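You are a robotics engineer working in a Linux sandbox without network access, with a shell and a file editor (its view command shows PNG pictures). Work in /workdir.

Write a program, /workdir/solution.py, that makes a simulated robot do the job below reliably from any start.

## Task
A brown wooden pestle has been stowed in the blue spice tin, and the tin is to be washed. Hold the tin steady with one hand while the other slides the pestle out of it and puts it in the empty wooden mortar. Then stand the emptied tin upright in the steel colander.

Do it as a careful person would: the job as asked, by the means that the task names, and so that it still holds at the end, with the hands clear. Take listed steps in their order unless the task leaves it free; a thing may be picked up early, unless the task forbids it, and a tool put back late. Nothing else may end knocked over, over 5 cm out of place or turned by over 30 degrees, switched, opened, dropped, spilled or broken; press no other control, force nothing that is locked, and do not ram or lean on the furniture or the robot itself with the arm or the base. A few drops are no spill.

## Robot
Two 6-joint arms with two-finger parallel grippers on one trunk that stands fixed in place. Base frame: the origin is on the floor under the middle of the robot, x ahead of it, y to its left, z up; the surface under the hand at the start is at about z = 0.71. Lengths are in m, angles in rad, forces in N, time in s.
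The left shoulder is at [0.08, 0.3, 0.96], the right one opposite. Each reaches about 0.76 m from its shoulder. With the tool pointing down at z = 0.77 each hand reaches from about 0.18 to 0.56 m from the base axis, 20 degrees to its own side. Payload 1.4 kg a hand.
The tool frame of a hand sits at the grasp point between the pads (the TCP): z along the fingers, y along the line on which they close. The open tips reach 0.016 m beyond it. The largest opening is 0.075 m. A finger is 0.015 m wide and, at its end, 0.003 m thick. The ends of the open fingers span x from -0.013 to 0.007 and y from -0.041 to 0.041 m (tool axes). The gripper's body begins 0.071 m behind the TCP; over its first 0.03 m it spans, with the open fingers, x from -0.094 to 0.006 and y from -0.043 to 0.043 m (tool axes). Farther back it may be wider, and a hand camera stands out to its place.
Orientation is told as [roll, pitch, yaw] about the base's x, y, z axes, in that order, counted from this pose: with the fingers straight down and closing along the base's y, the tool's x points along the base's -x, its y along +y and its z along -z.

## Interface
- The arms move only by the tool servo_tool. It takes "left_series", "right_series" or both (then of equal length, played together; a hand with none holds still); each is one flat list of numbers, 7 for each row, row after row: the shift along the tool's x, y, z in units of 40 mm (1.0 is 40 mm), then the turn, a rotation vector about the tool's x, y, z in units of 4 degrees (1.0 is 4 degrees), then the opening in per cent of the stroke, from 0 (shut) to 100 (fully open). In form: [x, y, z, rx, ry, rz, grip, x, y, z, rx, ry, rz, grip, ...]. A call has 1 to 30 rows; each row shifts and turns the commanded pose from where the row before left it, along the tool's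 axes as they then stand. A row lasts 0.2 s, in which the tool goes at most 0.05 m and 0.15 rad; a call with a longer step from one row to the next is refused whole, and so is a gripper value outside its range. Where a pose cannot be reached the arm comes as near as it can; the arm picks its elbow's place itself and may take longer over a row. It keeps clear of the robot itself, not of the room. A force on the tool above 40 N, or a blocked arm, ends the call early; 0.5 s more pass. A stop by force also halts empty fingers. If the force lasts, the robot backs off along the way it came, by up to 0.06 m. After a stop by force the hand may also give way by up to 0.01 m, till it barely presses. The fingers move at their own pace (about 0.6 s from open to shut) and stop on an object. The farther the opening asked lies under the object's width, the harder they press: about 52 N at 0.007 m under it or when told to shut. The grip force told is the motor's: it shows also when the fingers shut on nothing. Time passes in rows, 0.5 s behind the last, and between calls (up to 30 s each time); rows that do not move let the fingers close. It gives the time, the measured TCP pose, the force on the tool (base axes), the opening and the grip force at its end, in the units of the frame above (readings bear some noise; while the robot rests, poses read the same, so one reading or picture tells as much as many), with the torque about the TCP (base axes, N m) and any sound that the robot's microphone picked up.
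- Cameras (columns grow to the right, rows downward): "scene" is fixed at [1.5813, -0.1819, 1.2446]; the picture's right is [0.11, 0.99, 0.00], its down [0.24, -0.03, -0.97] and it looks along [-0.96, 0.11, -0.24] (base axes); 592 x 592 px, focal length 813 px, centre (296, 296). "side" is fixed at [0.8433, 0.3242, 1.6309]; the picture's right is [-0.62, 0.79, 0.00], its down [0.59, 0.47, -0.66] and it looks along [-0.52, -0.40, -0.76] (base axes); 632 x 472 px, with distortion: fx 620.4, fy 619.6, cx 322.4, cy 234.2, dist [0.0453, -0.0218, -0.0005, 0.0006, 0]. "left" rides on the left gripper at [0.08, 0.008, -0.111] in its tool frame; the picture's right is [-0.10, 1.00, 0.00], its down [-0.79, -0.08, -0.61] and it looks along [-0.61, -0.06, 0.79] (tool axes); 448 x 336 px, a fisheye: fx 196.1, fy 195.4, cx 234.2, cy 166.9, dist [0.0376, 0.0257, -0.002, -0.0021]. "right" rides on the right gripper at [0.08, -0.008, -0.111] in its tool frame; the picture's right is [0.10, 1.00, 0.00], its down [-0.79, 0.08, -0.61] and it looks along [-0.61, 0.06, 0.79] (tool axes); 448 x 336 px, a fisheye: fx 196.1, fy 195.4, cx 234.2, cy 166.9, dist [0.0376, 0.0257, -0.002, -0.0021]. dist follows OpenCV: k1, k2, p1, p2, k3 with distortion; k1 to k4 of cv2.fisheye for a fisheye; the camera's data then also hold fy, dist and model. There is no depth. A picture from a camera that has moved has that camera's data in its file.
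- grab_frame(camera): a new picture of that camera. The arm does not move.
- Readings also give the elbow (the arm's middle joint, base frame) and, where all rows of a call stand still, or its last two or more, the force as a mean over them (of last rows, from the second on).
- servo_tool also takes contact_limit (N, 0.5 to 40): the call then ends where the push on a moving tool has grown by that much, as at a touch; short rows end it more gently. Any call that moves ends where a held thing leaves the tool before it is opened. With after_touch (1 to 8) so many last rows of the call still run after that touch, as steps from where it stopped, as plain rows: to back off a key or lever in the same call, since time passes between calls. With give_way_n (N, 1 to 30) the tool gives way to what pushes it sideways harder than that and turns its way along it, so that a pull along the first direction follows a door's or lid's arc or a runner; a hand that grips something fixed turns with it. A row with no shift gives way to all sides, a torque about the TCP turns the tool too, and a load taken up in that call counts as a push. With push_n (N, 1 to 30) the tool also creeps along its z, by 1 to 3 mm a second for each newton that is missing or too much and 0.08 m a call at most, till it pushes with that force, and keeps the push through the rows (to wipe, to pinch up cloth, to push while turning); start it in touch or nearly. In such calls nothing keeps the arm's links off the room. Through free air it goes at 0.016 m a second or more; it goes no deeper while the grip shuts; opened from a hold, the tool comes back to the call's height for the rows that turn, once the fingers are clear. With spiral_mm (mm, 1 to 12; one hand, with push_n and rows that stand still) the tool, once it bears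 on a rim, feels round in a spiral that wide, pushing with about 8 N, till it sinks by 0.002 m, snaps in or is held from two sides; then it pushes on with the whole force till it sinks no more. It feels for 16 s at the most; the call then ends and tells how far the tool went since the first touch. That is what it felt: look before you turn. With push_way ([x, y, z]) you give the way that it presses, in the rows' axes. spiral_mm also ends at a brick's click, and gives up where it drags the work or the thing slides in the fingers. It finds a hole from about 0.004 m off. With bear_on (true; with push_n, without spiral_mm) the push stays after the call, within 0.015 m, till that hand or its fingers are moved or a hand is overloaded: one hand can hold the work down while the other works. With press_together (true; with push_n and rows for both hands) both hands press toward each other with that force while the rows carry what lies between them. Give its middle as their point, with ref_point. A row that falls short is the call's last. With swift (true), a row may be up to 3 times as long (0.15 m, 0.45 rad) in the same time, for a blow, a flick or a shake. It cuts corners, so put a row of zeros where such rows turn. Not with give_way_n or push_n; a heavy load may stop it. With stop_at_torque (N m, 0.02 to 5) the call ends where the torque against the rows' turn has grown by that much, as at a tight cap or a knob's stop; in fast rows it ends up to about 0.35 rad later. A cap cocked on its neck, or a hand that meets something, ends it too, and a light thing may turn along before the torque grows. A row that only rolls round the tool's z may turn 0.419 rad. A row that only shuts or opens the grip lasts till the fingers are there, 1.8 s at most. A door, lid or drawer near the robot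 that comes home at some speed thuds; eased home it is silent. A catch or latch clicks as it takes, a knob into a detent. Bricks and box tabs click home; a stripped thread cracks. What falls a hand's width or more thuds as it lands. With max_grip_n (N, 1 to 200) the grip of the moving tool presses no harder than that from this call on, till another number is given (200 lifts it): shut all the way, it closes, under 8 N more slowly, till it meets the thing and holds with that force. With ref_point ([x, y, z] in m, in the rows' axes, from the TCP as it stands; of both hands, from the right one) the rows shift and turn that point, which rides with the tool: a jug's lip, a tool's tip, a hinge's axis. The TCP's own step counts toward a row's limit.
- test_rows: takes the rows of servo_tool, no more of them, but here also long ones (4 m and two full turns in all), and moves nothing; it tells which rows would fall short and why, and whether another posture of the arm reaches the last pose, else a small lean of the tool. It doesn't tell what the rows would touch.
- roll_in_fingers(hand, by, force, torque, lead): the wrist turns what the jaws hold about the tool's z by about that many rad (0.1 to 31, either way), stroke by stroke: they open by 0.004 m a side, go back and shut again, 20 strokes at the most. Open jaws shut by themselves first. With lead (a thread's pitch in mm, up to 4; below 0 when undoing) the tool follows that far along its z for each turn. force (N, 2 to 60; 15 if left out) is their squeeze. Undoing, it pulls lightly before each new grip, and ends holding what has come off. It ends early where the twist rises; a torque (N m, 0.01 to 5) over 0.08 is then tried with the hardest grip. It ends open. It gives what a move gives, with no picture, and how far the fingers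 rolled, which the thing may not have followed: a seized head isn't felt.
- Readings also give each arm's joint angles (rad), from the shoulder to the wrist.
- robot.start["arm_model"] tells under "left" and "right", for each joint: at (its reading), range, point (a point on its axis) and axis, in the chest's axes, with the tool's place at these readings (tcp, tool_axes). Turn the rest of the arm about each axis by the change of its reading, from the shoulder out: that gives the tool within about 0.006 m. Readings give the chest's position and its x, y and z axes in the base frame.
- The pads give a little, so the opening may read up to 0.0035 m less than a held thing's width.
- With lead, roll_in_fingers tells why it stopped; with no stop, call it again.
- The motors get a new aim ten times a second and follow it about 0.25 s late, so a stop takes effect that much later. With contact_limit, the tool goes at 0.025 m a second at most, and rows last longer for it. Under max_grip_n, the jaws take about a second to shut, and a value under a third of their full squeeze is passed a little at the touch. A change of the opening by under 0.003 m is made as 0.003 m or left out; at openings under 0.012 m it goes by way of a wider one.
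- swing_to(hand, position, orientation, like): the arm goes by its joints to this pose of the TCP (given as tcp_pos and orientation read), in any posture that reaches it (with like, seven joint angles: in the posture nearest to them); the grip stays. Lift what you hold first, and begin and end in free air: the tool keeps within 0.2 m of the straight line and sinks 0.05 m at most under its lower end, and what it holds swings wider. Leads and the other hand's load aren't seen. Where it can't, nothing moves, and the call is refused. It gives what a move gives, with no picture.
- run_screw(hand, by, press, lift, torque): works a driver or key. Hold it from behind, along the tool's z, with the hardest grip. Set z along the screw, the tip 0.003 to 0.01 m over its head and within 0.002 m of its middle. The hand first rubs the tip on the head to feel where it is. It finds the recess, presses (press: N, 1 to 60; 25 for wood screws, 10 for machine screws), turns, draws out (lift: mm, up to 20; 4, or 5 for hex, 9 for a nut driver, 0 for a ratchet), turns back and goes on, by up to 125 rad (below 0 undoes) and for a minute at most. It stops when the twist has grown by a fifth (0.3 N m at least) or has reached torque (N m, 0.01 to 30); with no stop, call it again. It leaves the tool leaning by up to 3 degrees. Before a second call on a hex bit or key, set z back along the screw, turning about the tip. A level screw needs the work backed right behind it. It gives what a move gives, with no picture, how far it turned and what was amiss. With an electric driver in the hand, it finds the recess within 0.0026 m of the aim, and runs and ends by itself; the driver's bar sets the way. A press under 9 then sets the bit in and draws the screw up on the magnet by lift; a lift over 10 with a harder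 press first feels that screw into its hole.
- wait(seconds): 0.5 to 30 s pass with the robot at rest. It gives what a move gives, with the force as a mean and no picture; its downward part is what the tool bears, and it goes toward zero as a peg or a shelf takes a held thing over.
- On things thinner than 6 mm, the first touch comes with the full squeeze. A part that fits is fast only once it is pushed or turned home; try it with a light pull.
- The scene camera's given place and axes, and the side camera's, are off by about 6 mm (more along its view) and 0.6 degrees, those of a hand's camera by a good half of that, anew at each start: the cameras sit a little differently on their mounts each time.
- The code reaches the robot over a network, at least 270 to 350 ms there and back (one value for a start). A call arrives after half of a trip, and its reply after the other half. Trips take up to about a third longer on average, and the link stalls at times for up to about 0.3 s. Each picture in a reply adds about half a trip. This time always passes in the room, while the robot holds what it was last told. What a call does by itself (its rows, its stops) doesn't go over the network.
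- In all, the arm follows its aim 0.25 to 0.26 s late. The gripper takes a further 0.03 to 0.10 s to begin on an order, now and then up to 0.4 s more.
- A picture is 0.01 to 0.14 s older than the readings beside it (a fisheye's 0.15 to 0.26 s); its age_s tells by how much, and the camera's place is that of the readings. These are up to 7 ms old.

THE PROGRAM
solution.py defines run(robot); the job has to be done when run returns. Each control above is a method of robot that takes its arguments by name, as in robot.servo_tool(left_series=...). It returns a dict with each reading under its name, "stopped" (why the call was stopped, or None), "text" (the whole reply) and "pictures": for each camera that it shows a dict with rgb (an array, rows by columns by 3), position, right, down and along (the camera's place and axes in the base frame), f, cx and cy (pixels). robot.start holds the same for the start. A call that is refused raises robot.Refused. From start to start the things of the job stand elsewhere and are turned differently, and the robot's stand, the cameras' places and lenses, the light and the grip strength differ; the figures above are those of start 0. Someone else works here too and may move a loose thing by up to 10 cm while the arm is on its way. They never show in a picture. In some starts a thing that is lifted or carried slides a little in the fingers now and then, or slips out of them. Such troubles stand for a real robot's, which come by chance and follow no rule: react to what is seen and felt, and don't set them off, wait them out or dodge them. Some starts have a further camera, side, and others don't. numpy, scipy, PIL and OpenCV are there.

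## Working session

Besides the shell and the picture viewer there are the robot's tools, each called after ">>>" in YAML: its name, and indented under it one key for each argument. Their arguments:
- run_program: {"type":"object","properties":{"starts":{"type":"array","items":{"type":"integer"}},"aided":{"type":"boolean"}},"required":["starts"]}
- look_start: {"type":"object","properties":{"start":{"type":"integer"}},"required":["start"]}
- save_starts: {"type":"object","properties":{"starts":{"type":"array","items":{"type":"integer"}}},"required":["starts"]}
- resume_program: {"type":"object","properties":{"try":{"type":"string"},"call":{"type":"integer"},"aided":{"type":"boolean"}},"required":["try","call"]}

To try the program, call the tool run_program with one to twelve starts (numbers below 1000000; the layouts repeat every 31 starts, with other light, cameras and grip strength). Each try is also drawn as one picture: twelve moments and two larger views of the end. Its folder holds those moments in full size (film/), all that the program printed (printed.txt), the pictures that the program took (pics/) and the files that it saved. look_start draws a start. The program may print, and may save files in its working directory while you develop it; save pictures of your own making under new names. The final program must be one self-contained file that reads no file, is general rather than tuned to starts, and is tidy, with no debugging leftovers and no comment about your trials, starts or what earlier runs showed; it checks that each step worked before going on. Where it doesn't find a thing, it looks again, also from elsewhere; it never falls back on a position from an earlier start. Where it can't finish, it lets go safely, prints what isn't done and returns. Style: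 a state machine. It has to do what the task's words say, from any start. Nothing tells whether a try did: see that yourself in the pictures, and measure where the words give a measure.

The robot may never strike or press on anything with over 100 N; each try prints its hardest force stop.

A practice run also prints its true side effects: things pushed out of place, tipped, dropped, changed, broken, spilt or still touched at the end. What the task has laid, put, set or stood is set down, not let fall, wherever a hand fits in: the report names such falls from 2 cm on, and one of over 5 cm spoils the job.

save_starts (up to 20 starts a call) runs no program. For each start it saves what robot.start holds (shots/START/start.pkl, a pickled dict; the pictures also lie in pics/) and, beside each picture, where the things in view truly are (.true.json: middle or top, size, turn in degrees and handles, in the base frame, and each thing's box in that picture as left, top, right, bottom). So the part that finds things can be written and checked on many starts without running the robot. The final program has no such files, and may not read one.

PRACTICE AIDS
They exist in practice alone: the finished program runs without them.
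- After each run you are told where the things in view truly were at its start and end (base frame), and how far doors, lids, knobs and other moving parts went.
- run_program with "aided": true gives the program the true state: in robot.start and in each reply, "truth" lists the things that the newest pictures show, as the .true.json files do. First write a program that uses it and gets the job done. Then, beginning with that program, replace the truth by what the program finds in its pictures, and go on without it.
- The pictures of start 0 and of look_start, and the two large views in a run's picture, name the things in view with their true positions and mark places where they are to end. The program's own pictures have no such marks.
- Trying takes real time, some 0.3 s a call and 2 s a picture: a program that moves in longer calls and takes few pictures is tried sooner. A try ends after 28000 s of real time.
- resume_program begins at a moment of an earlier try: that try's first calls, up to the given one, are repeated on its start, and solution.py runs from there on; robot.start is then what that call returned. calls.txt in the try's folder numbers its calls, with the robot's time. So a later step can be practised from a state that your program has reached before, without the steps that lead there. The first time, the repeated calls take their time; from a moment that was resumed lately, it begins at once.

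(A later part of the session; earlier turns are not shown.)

>>> run_program:
  starts: [458,459,460,461,462,463,464,465,466,467]
  aided: false

```text
start 458: the program ran to its end; ended at 178 s after 136 calls; force stops 0; side effects: none; picture: runs/034_start458/film.png
truly, at the start (base frame, m): anise tin middle [0.596, 0.0, 0.79], turned -90.0 degrees; wooden pestle middle [0.596, 0.0, 0.826], turned -90.0 degrees; wooden mortar middle [0.567, -0.228, 0.761], turned 123.0 degrees; colander middle [0.437, 0.302, 0.772], turned -126.0 degrees; tin lid middle [0.476, -0.4, 0.72], turned -90.0 degrees; wind guard middle [0.45, -0.715, 0.809], turned -90.0 degrees; bottle cap middle [0.83, -0.342, 0.902], turned -90.0 degrees; jar lid middle [0.821, -0.242, 0.785], turned -20.0 degrees; clay pot middle [0.445, -0.735, 0.844], turned -115.0 degrees; fish sauce bottle middle [0.83, -0.342, 0.81], turned -90.0 degrees
truly, at the end (base frame, m): anise tin middle [0.445, 0.301, 0.812], turned -66.0 degrees; wooden pestle middle [0.534, -0.219, 0.818], turned -126.0 degrees; wooden mortar middle [0.567, -0.228, 0.761], turned 123.0 degrees; colander middle [0.437, 0.302, 0.772], turned -126.0 degrees; tin lid middle [0.476, -0.4, 0.72], turned -90.0 degrees
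Done: the pestle is in the mortar and the tin stands in the colander.

start 459: the program ran to its end; ended at 188 s after 137 calls; force stops 0; side effects: none; picture: runs/034_start459/film.png
truly, at the start (base frame, m): anise tin middle [0.519, 0.05, 0.79], turned -90.0 degrees; wooden pestle middle [0.519, 0.05, 0.826], turned -90.0 degrees; wooden mortar middle [0.598, -0.224, 0.761], turned -82.0 degrees; colander middle [0.467, 0.39, 0.772], turned -90.0 degrees; tin lid middle [0.399, -0.35, 0.72], turned -90.0 degrees; bottle cap middle [0.753, -0.292, 0.902], turned -90.0 degrees; fish sauce bottle middle [0.753, -0.292, 0.81], turned -90.0 degrees; jar lid middle [0.744, -0.192, 0.785], turned -20.0 degrees; wind guard middle [0.5, -0.665, 0.809], turned -90.0 degrees; sugar jar middle [0.743, -0.192, 0.746], turned -20.0 degrees; clay pot middle [0.495, -0.685, 0.844], turned -115.0 degrees; jar lid middle [0.748, -0.103, 0.785], turned -80.0 degrees; gas stove middle [0.499, -0.713, 0.76], turned -90.0 degrees; salt jar middle [0.748, -0.102, 0.746], turned -80.0 degrees
truly, at the end (base frame, m): anise tin middle [0.472, 0.39, 0.812], turned -56.0 degrees; wooden pestle middle [0.564, -0.218, 0.818], turned -179.0 degrees; wooden mortar middle [0.598, -0.224, 0.761], turned -82.0 degrees; colander middle [0.467, 0.39, 0.772], turned -90.0 degrees; tin lid middle [0.399, -0.35, 0.72], turned -90.0 degrees
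Done: the pestle is in the mortar and the tin stands in the colander.

start 460: the program ran to its end; ended at 210 s after 170 calls; force stops 0; side effects: none; picture: runs/034_start460/film.png
truly, at the start (base frame, m): anise tin middle [0.59, -0.067, 0.79], turned -90.0 degrees; wooden pestle middle [0.59, -0.067, 0.826], turned -90.0 degrees; wooden mortar middle [0.55, -0.307, 0.761], turned 79.0 degrees; colander middle [0.502, 0.212, 0.772], turned 90.0 degrees
truly, at the end (base frame, m): anise tin middle [0.507, 0.21, 0.812], turned -77.0 degrees; wooden pestle middle [0.528, -0.335, 0.817], turned -120.0 degrees; wooden mortar middle [0.55, -0.307, 0.761], turned 79.0 degrees; colander middle [0.502, 0.212, 0.772], turned 90.0 degrees; tin lid middle [0.47, -0.467, 0.72], turned -90.0 degrees
take_tin: the tin slid in the fingers
Done: the pestle is in the mortar and the tin stands in the colander.

start 461: the program ran to its end; ended at 196 s after 156 calls; force stops 0; side effects: none; picture: runs/034_start461/film.png
truly, at the start (base frame, m): anise tin middle [0.574, -0.05, 0.79], turned -90.0 degrees; wooden pestle middle [0.574, -0.05, 0.826], turned -90.0 degrees; wooden mortar middle [0.556, -0.252, 0.761], turned -151.0 degrees; colander middle [0.456, 0.266, 0.772], turned 140.0 degrees; tin lid middle [0.454, -0.45, 0.72], turned -90.0 degrees; jar lid middle [0.799, -0.292, 0.785], turned -20.0 degrees; bottle cap middle [0.808, -0.392, 0.902], turned -90.0 degrees; sugar jar middle [0.798, -0.292, 0.746], turned -20.0 degrees; jar lid middle [0.803, -0.203, 0.785], turned -80.0 degrees; fish sauce bottle middle [0.808, -0.392, 0.81], turned -90.0 degrees; salt jar middle [0.803, -0.202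, 0.746], turned -80.0 degrees
truly, at the end (base frame, m): anise tin middle [0.464, 0.264, 0.812], turned -64.0 degrees; wooden pestle middle [0.549, -0.286, 0.817], turned -94.0 degrees; wooden mortar middle [0.556, -0.252, 0.761], turned -151.0 degrees; colander middle [0.456, 0.266, 0.772], turned 140.0 degrees; tin lid middle [0.454, -0.45, 0.72], turned -90.0 degrees
place_pestle: the right hand cannot reach [ 0.49 -0.33  0.89]
Done: the pestle is in the mortar and the tin stands in the colander.

start 462: the program ran to its end; ended at 173 s after 137 calls; force stops 0; side effects: none; picture: runs/034_start462/film.png
truly, at the start (base frame, m): anise tin middle [0.59, -0.095, 0.79], turned -90.0 degrees; wooden pestle middle [0.59, -0.095, 0.826], turned -90.0 degrees; wooden mortar middle [0.643, -0.349, 0.761], turned 62.0 degrees; colander middle [0.468, 0.172, 0.772], turned 171.0 degrees
truly, at the end (base frame, m): anise tin middle [0.473, 0.168, 0.812], turned -91.0 degrees; wooden pestle middle [0.614, -0.37, 0.818], turned -102.0 degrees; wooden mortar middle [0.643, -0.349, 0.761], turned 63.0 degrees; colander middle [0.468, 0.172, 0.772], turned 171.0 degrees; tin lid middle [0.47, -0.495, 0.72], turned -90.0 degrees
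Done: the pestle is in the mortar and the tin stands in the colander.

start 463: the program ran to its end; ended at 185 s after 136 calls; force stops 0; side effects: none; picture: runs/034_start463/film.png
truly, at the start (base frame, m): anise tin middle [0.59, -0.073, 0.79], turned -90.0 degrees; wooden pestle middle [0.59, -0.073, 0.826], turned -90.0 degrees; wooden mortar middle [0.62, -0.209, 0.761], turned 173.0 degrees; colander middle [0.49, 0.208, 0.772], turned 102.0 degrees; tin lid middle [0.47, -0.473, 0.72], turned -90.0 degrees; jar lid middle [0.815, -0.315, 0.785], turned -20.0 degrees; wind guard middle [0.5, -0.715, 0.809], turned -90.0 degrees; jar lid middle [0.819, -0.226, 0.785], turned -80.0 degrees; sugar jar middle [0.814, -0.315, 0.746], turned -20.0 degrees; bottle cap middle [0.824, -0.415, 0.902], turned -90.0 degrees; clay pot middle [0.495, -0.735, 0.844], turned -115.0 degrees
truly, at the end (base frame, m): anise tin middle [0.499, 0.204, 0.812], turned -74.0 degrees; wooden pestle middle [0.599, -0.237, 0.818], turned -72.0 degrees; wooden mortar middle [0.62, -0.209, 0.761], turned 173.0 degrees; colander middle [0.49, 0.208, 0.772], turned 103.0 degrees; tin lid middle [0.47, -0.473, 0.72], turned -90.0 degrees
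Done: the pestle is in the mortar and the tin stands in the colander.

start 464: the program ran to its end; ended at 182 s after 136 calls; force stops 0; side effects: none; picture: runs/034_start464/film.png
truly, at the start (base frame, m): anise tin middle [0.59, -0.015, 0.79], turned -90.0 degrees; wooden pestle middle [0.59, -0.015, 0.826], turned -90.0 degrees; wooden mortar middle [0.654, -0.189, 0.761], turned 174.0 degrees; colander middle [0.548, 0.273, 0.772], turned -89.0 degrees; tin lid middle [0.47, -0.415, 0.72], turned -90.0 degrees; wind guard middle [0.5, -0.665, 0.809], turned -90.0 degrees; clay pot middle [0.495, -0.685, 0.844], turned -115.0 degrees; gas stove middle [0.499, -0.713, 0.76], turned -90.0 degrees; bottle cap middle [0.824, -0.357, 0.902], turned -90.0 degrees; jar lid middle [0.815, -0.257, 0.785], turned -20.0 degrees; fish sauce bottle middle [0.824, -0.357, 0.81], turned -90.0 degrees; sugar jar middle [0.814, -0.257, 0.746], turned -20.0 degrees
truly, at the end (base frame, m): anise tin middle [0.549, 0.274, 0.812], turned -62.0 degrees; wooden pestle middle [0.629, -0.214, 0.818], turned -94.0 degrees; wooden mortar middle [0.654, -0.189, 0.761], turned 174.0 degrees; colander middle [0.548, 0.273, 0.772], turned -89.0 degrees; tin lid middle [0.47, -0.415, 0.72], turned -90.0 degrees
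Done: the pestle is in the mortar and the tin stands in the colander.

start 465: the program ran to its end; ended at 175 s after 135 calls; force stops 0; side effects: none; picture: runs/034_start465/film.png
truly, at the start (base frame, m): anise tin middle [0.54, -0.045, 0.79], turned -90.0 degrees; wooden pestle middle [0.54, -0.045, 0.826], turned -90.0 degrees; wooden mortar middle [0.514, -0.242, 0.761], turned 46.0 degrees; colander middle [0.443, 0.179, 0.772], turned -178.0 degrees
truly, at the end (base frame, m): anise tin middle [0.445, 0.177, 0.812], turned -102.0 degrees; wooden pestle middle [0.501, -0.275, 0.818], turned -102.0 degrees; wooden mortar middle [0.514, -0.242, 0.761], turned 46.0 degrees; colander middle [0.443, 0.179, 0.772], turned -178.0 degrees; tin lid middle [0.42, -0.445, 0.72], turned -90.0 degrees
Done: the pestle is in the mortar and the tin stands in the colander.

start 466: the program ran to its end; ended at 176 s after 135 calls; force stops 0; side effects: none; picture: runs/034_start466/film.png
truly, at the start (base frame, m): anise tin middle [0.674, 0.0, 0.79], turned -90.0 degrees; wooden pestle middle [0.674, 0.0, 0.826], turned -90.0 degrees; wooden mortar middle [0.611, -0.189, 0.761], turned 62.0 degrees; colander middle [0.511, 0.244, 0.772], turned -99.0 degrees; tin lid middle [0.554, -0.4, 0.72], turned -90.0 degrees; wind guard middle [0.5, -0.715, 0.809], turned -90.0 degrees; clay pot middle [0.495, -0.735, 0.844], turned -115.0 degrees
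truly, at the end (base frame, m): anise tin middle [0.517, 0.242, 0.812], turned -80.0 degrees; wooden pestle middle [0.605, -0.224, 0.818], turned -97.0 degrees; wooden mortar middle [0.611, -0.189, 0.761], turned 62.0 degrees; colander middle [0.511, 0.244, 0.772], turned -99.0 degrees; tin lid middle [0.554, -0.4, 0.72], turned -90.0 degrees
truly, parts that move: cartridge cover turns from 0 (shut) to 100 (open) degrees: -0 at the start, -0 to -0 on the way, -0 at the end
Done: the pestle is in the mortar and the tin stands in the colander.

start 467: the program ran to its end; ended at 177 s after 135 calls; force stops 0; side effects: none; picture: runs/034_start467/film.png
truly, at the start (base frame, m): anise tin middle [0.59, -0.062, 0.79], turned -90.0 degrees; wooden pestle middle [0.59, -0.062, 0.826], turned -90.0 degrees; wooden mortar middle [0.63, -0.314, 0.761], turned -4.0 degrees; colander middle [0.486, 0.251, 0.772], turned -161.0 degrees
truly, at the end (base frame, m): anise tin middle [0.493, 0.249, 0.812], turned -75.0 degrees; wooden pestle middle [0.599, -0.329, 0.818], turned -74.0 degrees; wooden mortar middle [0.63, -0.314, 0.761], turned -4.0 degrees; colander middle [0.486, 0.251, 0.772], turned -161.0 degrees; tin lid middle [0.47, -0.462, 0.72], turned -90.0 degrees
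Done: the pestle is in the mortar and the tin stands in the colander.
```

>>> run_program:
  starts: [468,469,470,471,472,473,474,475,476]
  aided: false

```text
start 468: the program ran to its end; ended at 256 s after 203 calls; force stops 0; side effects: none; picture: runs/035_start468/film.png
truly, at the start (base frame, m): anise tin middle [0.662, -0.05, 0.79], turned -90.0 degrees; wooden pestle middle [0.662, -0.05, 0.826], turned -90.0 degrees; wooden mortar middle [0.591, -0.285, 0.761], turned 0.0 degrees; colander middle [0.622, 0.18, 0.772], turned -90.0 degrees; tin lid middle [0.542, -0.45, 0.72], turned -90.0 degrees
truly, at the end (base frame, m): anise tin middle [0.629, 0.178, 0.812], turned -78.0 degrees; wooden pestle middle [0.58, -0.318, 0.818], turned -126.0 degrees; wooden mortar middle [0.591, -0.285, 0.761], turned 0.0 degrees; colander middle [0.622, 0.18, 0.772], turned -90.0 degrees; tin lid middle [0.542, -0.45, 0.72], turned -90.0 degrees
truly, parts that move: cartridge cover turns from 0 (shut) to 100 (open) degrees: -0 at the start, -0 to -0 on the way, -0 at the end
take_tin: the tin slid in the fingers
take_tin: the tin slid in the fingers
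Done: the pestle is in the mortar and the tin stands in the colander.

start 469: the program ran to its end; ended at 181 s after 136 calls; force stops 0; side effects: none; picture: runs/035_start469/film.png
truly, at the start (base frame, m): anise tin middle [0.56, 0.0, 0.79], turned -90.0 degrees; wooden pestle middle [0.56, 0.0, 0.826], turned -90.0 degrees; wooden mortar middle [0.601, -0.299, 0.761], turned -128.0 degrees; colander middle [0.477, 0.236, 0.772], turned 104.0 degrees; tin lid middle [0.44, -0.4, 0.72], turned -90.0 degrees; bottle cap middle [0.793, -0.342, 0.902], turned -90.0 degrees; jar lid middle [0.784, -0.242, 0.785], turned -20.0 degrees; fish sauce bottle middle [0.793, -0.342, 0.81], turned -90.0 degrees; sugar jar middle [0.783, -0.242, 0.746], turned -20.0 degrees; jar lid middle [0.788, -0.153, 0.785], turned -80.0 degrees; wind guard middle [0.5, -0.715, 0.809], turned -90.0 degrees; salt jar middle [0.788, -0.152, 0.746], turned -80.0 degrees; clay pot middle [0.495, -0.735, 0.844], turned -115.0 degrees
truly, at the end (base frame, m): anise tin middle [0.481, 0.233, 0.812], turned -92.0 degrees; wooden pestle middle [0.569, -0.284, 0.817], turned -168.0 degrees; wooden mortar middle [0.601, -0.299, 0.761], turned -128.0 degrees; colander middle [0.477, 0.236, 0.772], turned 104.0 degrees; tin lid middle [0.44, -0.4, 0.72], turned -90.0 degrees
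Done: the pestle is in the mortar and the tin stands in the colander.

start 470: the program ran to its end; ended at 171 s after 137 calls; force stops 0; side effects: none; picture: runs/035_start470/film.png
truly, at the start (base frame, m): anise tin middle [0.63, 0.0, 0.79], turned -90.0 degrees; wooden pestle middle [0.63, 0.0, 0.826], turned -90.0 degrees; wooden mortar middle [0.613, -0.217, 0.761], turned 99.0 degrees; colander middle [0.488, 0.232, 0.772], turned 2.0 degrees; tin lid middle [0.51, -0.4, 0.72], turned -90.0 degrees; wind guard middle [0.5, -0.715, 0.809], turned -90.0 degrees; clay pot middle [0.495, -0.735, 0.844], turned -115.0 degrees
truly, at the end (base frame, m): anise tin middle [0.495, 0.231, 0.812], turned -93.0 degrees; wooden pestle middle [0.599, -0.248, 0.818], turned -145.0 degrees; wooden mortar middle [0.613, -0.217, 0.761], turned 99.0 degrees; colander middle [0.488, 0.232, 0.772], turned 2.0 degrees; tin lid middle [0.51, -0.4, 0.72], turned -90.0 degrees
Done: the pestle is in the mortar and the tin stands in the colander.

start 471: the program ran to its end; ended at 191 s after 152 calls; force stops 0; side effects: none; picture: runs/035_start471/film.png
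truly, at the start (base frame, m): anise tin middle [0.54, -0.093, 0.79], turned -90.0 degrees; wooden pestle middle [0.54, -0.093, 0.826], turned -90.0 degrees; wooden mortar middle [0.506, -0.252, 0.761], turned 2.0 degrees; colander middle [0.452, 0.215, 0.772], turned -68.0 degrees
truly, at the end (base frame, m): anise tin middle [0.456, 0.214, 0.812], turned -66.0 degrees; wooden pestle middle [0.498, -0.286, 0.817], turned -95.0 degrees; wooden mortar middle [0.506, -0.252, 0.761], turned 2.0 degrees; colander middle [0.452, 0.215, 0.772], turned -68.0 degrees; tin lid middle [0.42, -0.493, 0.72], turned -90.0 degrees
place_pestle: the right hand cannot reach [ 0.44 -0.33  0.92]
Done: the pestle is in the mortar and the tin stands in the colander.

start 472: the program ran to its end; ended at 209 s after 170 calls; force stops 0; side effects: none; picture: runs/035_start472/film.png
truly, at the start (base frame, m): anise tin middle [0.636, 0.0, 0.79], turned -90.0 degrees; wooden pestle middle [0.636, 0.0, 0.826], turned -90.0 degrees; wooden mortar middle [0.492, -0.195, 0.761], turned 126.0 degrees; colander middle [0.499, 0.331, 0.772], turned 136.0 degrees; tin lid middle [0.516, -0.4, 0.72], turned -90.0 degrees; wind guard middle [0.5, -0.715, 0.809], turned -90.0 degrees; clay pot middle [0.495, -0.735, 0.844], turned -115.0 degrees
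truly, at the end (base frame, m): anise tin middle [0.504, 0.33, 0.812], turned -68.0 degrees; wooden pestle middle [0.482, -0.229, 0.818], turned -113.0 degrees; wooden mortar middle [0.492, -0.195, 0.761], turned 126.0 degrees; colander middle [0.499, 0.331, 0.772], turned 136.0 degrees; tin lid middle [0.516, -0.4, 0.72], turned -90.0 degrees
take_tin: the tin slid in the fingers
Done: the pestle is in the mortar and the tin stands in the colander.

start 473: the program ran to its end; ended at 181 s after 137 calls; force stops 0; side effects: none; picture: runs/035_start473/film.png
truly, at the start (base frame, m): anise tin middle [0.64, -0.108, 0.79], turned -90.0 degrees; wooden pestle middle [0.64, -0.108, 0.826], turned -90.0 degrees; wooden mortar middle [0.511, -0.277, 0.761], turned 58.0 degrees; colander middle [0.575, 0.113, 0.772], turned 96.0 degrees
truly, at the end (base frame, m): anise tin middle [0.581, 0.109, 0.812], turned -91.0 degrees; wooden pestle middle [0.502, -0.311, 0.818], turned -127.0 degrees; wooden mortar middle [0.511, -0.277, 0.761], turned 58.0 degrees; colander middle [0.575, 0.113, 0.772], turned 96.0 degrees; tin lid middle [0.52, -0.508, 0.72], turned -90.0 degrees
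Done: the pestle is in the mortar and the tin stands in the colander.

start 474: the program ran to its end; ended at 213 s after 177 calls; force stops 0; side effects: none; picture: runs/035_start474/film.png
truly, at the start (base frame, m): anise tin middle [0.676, 0.0, 0.79], turned -90.0 degrees; wooden pestle middle [0.676, 0.0, 0.826], turned -90.0 degrees; wooden mortar middle [0.723, -0.307, 0.761], turned 179.0 degrees; colander middle [0.594, 0.256, 0.772], turned -81.0 degrees; tin lid middle [0.556, -0.4, 0.72], turned -90.0 degrees; wind guard middle [0.5, -0.715, 0.809], turned -90.0 degrees; clay pot middle [0.495, -0.735, 0.844], turned -115.0 degrees
truly, at the end (base frame, m): anise tin middle [0.603, 0.254, 0.812], turned -78.0 degrees; wooden pestle middle [0.706, -0.337, 0.818], turned -132.0 degrees; wooden mortar middle [0.723, -0.307, 0.761], turned 179.0 degrees; colander middle [0.594, 0.256, 0.772], turned -81.0 degrees; tin lid middle [0.556, -0.4, 0.72], turned -90.0 degrees
truly, parts that move: cartridge cover turns from 0 (shut) to 100 (open) degrees: -0 at the start, -0 to -0 on the way, -0 at the end
take_tin: the tin slid in the fingers
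Done: the pestle is in the mortar and the tin stands in the colander.

start 475: the program ran to its end; ended at 167 s after 135 calls; force stops 0; side effects: none; picture: runs/035_start475/film.png
truly, at the start (base frame, m): anise tin middle [0.554, 0.0, 0.79], turned -90.0 degrees; wooden pestle middle [0.554, 0.0, 0.826], turned -90.0 degrees; wooden mortar middle [0.517, -0.148, 0.761], turned 11.0 degrees; colander middle [0.514, 0.23, 0.772], turned -90.0 degrees; tin lid middle [0.434, -0.4, 0.72], turned -90.0 degrees; bottle cap middle [0.788, -0.342, 0.902], turned -90.0 degrees; jar lid middle [0.779, -0.242, 0.785], turned -20.0 degrees; fish sauce bottle middle [0.788, -0.342, 0.81], turned -90.0 degrees; sugar jar middle [0.778, -0.242, 0.746], turned -20.0 degrees; jar lid middle [0.783, -0.153, 0.785], turned -80.0 degrees; wind guard middle [0.5, -0.715, 0.809], turned -90.0 degrees; salt jar middle [0.783, -0.152, 0.746], turned -80.0 degrees; clay pot middle [0.495, -0.735, 0.844], turned -115.0 degrees
truly, at the end (base frame, m): anise tin middle [0.507, 0.229, 0.812], turned -81.0 degrees; wooden pestle middle [0.508, -0.181, 0.818], turned -85.0 degrees; wooden mortar middle [0.517, -0.148, 0.761], turned 11.0 degrees; colander middle [0.514, 0.23, 0.772], turned -90.0 degrees; tin lid middle [0.434, -0.4, 0.72], turned -90.0 degrees
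Done: the pestle is in the mortar and the tin stands in the colander.

start 476: the program ran to its end; ended at 171 s after 137 calls; force stops 0; side effects: none; picture: runs/035_start476/film.png
truly, at the start (base frame, m): anise tin middle [0.54, -0.024, 0.79], turned -90.0 degrees; wooden pestle middle [0.54, -0.024, 0.826], turned -90.0 degrees; wooden mortar middle [0.586, -0.261, 0.761], turned 72.0 degrees; colander middle [0.45, 0.175, 0.772], turned -5.0 degrees; tin lid middle [0.42, -0.424, 0.72], turned -90.0 degrees; wind guard middle [0.45, -0.665, 0.809], turned -90.0 degrees; jar lid middle [0.765, -0.266, 0.785], turned -20.0 degrees; bottle cap middle [0.774, -0.366, 0.902], turned -90.0 degrees; clay pot middle [0.445, -0.685, 0.844], turned -115.0 degrees; sugar jar middle [0.764, -0.266, 0.746], turned -20.0 degrees; fish sauce bottle middle [0.774, -0.366, 0.81], turned -90.0 degrees; jar lid middle [0.769, -0.177, 0.785], turned -80.0 degrees; gas stove middle [0.449, -0.713, 0.76], turned -90.0 degrees; salt jar middle [0.769, -0.176, 0.746], turned -80.0 degrees
truly, at the end (base frame, m): anise tin middle [0.452, 0.175, 0.812], turned -49.0 degrees; wooden pestle middle [0.563, -0.287, 0.817], turned -140.0 degrees; wooden mortar middle [0.586, -0.261, 0.761], turned 72.0 degrees; colander middle [0.45, 0.175, 0.772], turned -5.0 degrees; tin lid middle [0.42, -0.424, 0.72], turned -90.0 degrees; clay pot middle [0.445, -0.685, 0.844], turned -115.0 degrees
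Done: the pestle is in the mortar and the tin stands in the colander.
```

```bash
cd /workdir && md5sum solution.py runs/033_start446/solution.py runs/035_start476/solution.py && grep -n "open(\|pickle\|imwrite\|truth\|TODO\|debug" solution.py; awk 'length>120' solution.py | wc -l; grep -c . solution.py; grep -H -v "^Done" runs/03[345]_start*/printed.txt | cut -c1-140; python - <<'EOF'
import cv2,glob,numpy as np
T=[]
for s in range(446,477):
    f=sorted(glob.glob('runs/03[345]_start%d/film/*.png'%s))[-1]; im=cv2.resize(cv2.imread(f),(200,200),interpolation=cv2.INTER_AREA)
    cv2.putText(im,str(s),(3,15),0,0.5,(0,255,255),2); T.append(im)
T.append(np.zeros_like(T[0]))
cv2.imwrite('dev/ends_446_476.png',np.vstack([np.hstack(T[i:i+8]) for i in range(0,32,8)]))
EOF
```

```text
1bad40cb882d1430f7bea2a9c06cb430  solution.py
1bad40cb882d1430f7bea2a9c06cb430  runs/033_start446/solution.py
1bad40cb882d1430f7bea2a9c06cb430  runs/035_start476/solution.py
0
1339
runs/033_start448/printed.txt:take_tin: the tin slid in the fingers
runs/033_start448/printed.txt:place_tin: the tin slipped out of the left hand
runs/033_start450/printed.txt:take_tin: the tin slid in the fingers
runs/033_start455/printed.txt:place_pestle: the right hand cannot reach [ 0.44 -0.42  0.92]
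runs/033_start455/printed.txt:take_tin: the tin slid in the fingers
runs/033_start456/printed.txt:take_tin: the tin slid in the fingers
runs/034_start460/printed.txt:take_tin: the tin slid in the fingers
runs/034_start461/printed.txt:place_pestle: the right hand cannot reach [ 0.49 -0.33  0.89]
runs/035_start468/printed.txt:take_tin: the tin slid in the fingers
runs/035_start468/printed.txt:take_tin: the tin slid in the fingers
runs/035_start471/printed.txt:place_pestle: the right hand cannot reach [ 0.44 -0.33  0.92]
runs/035_start472/printed.txt:take_tin: the tin slid in the fingers
runs/035_start474/printed.txt:take_tin: the tin slid in the fingers
```

View /workdir/dev/ends_446_476.png

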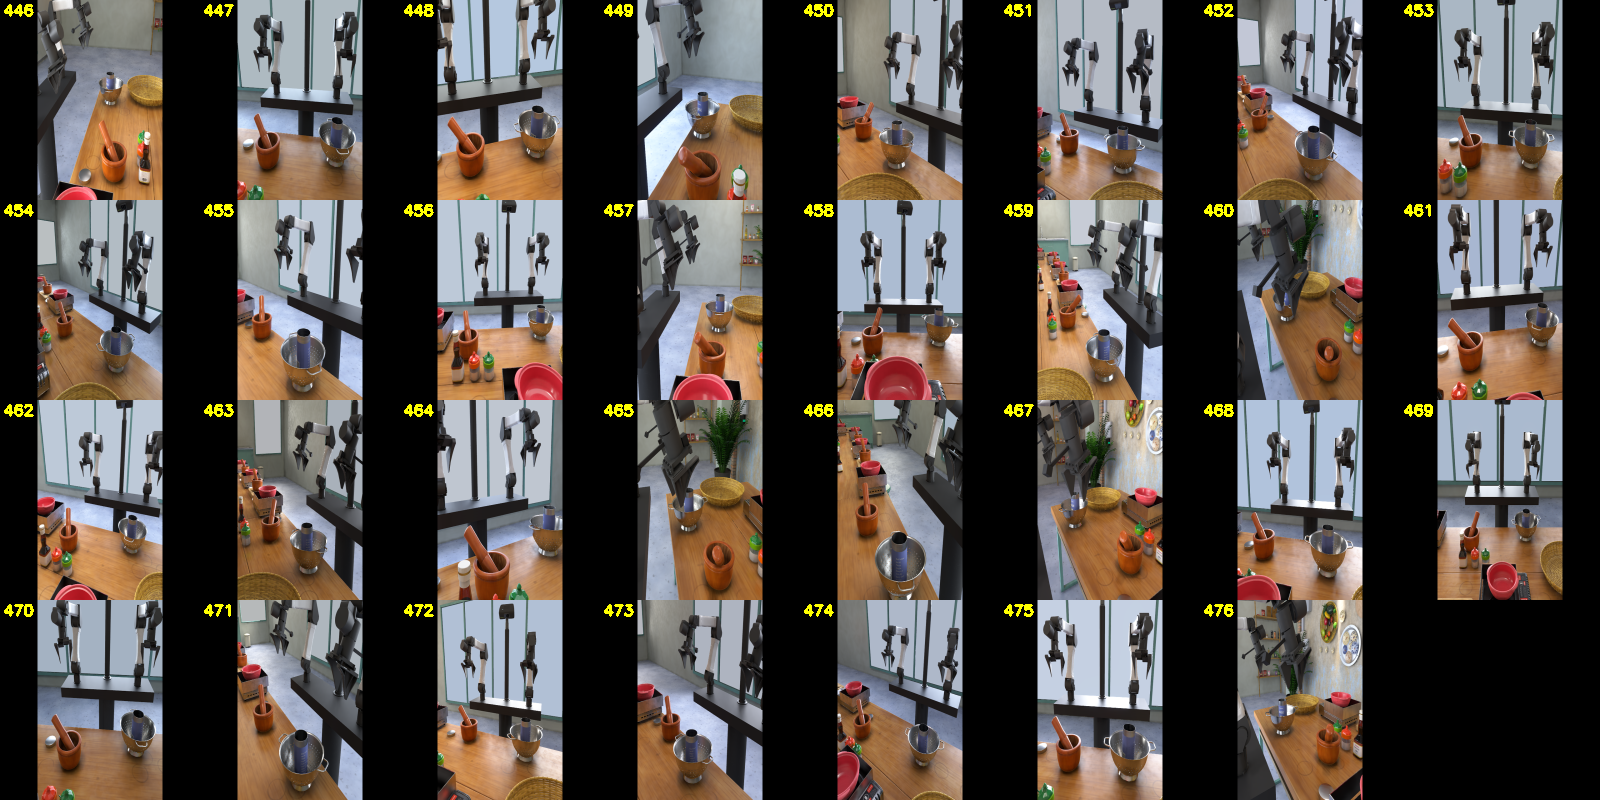

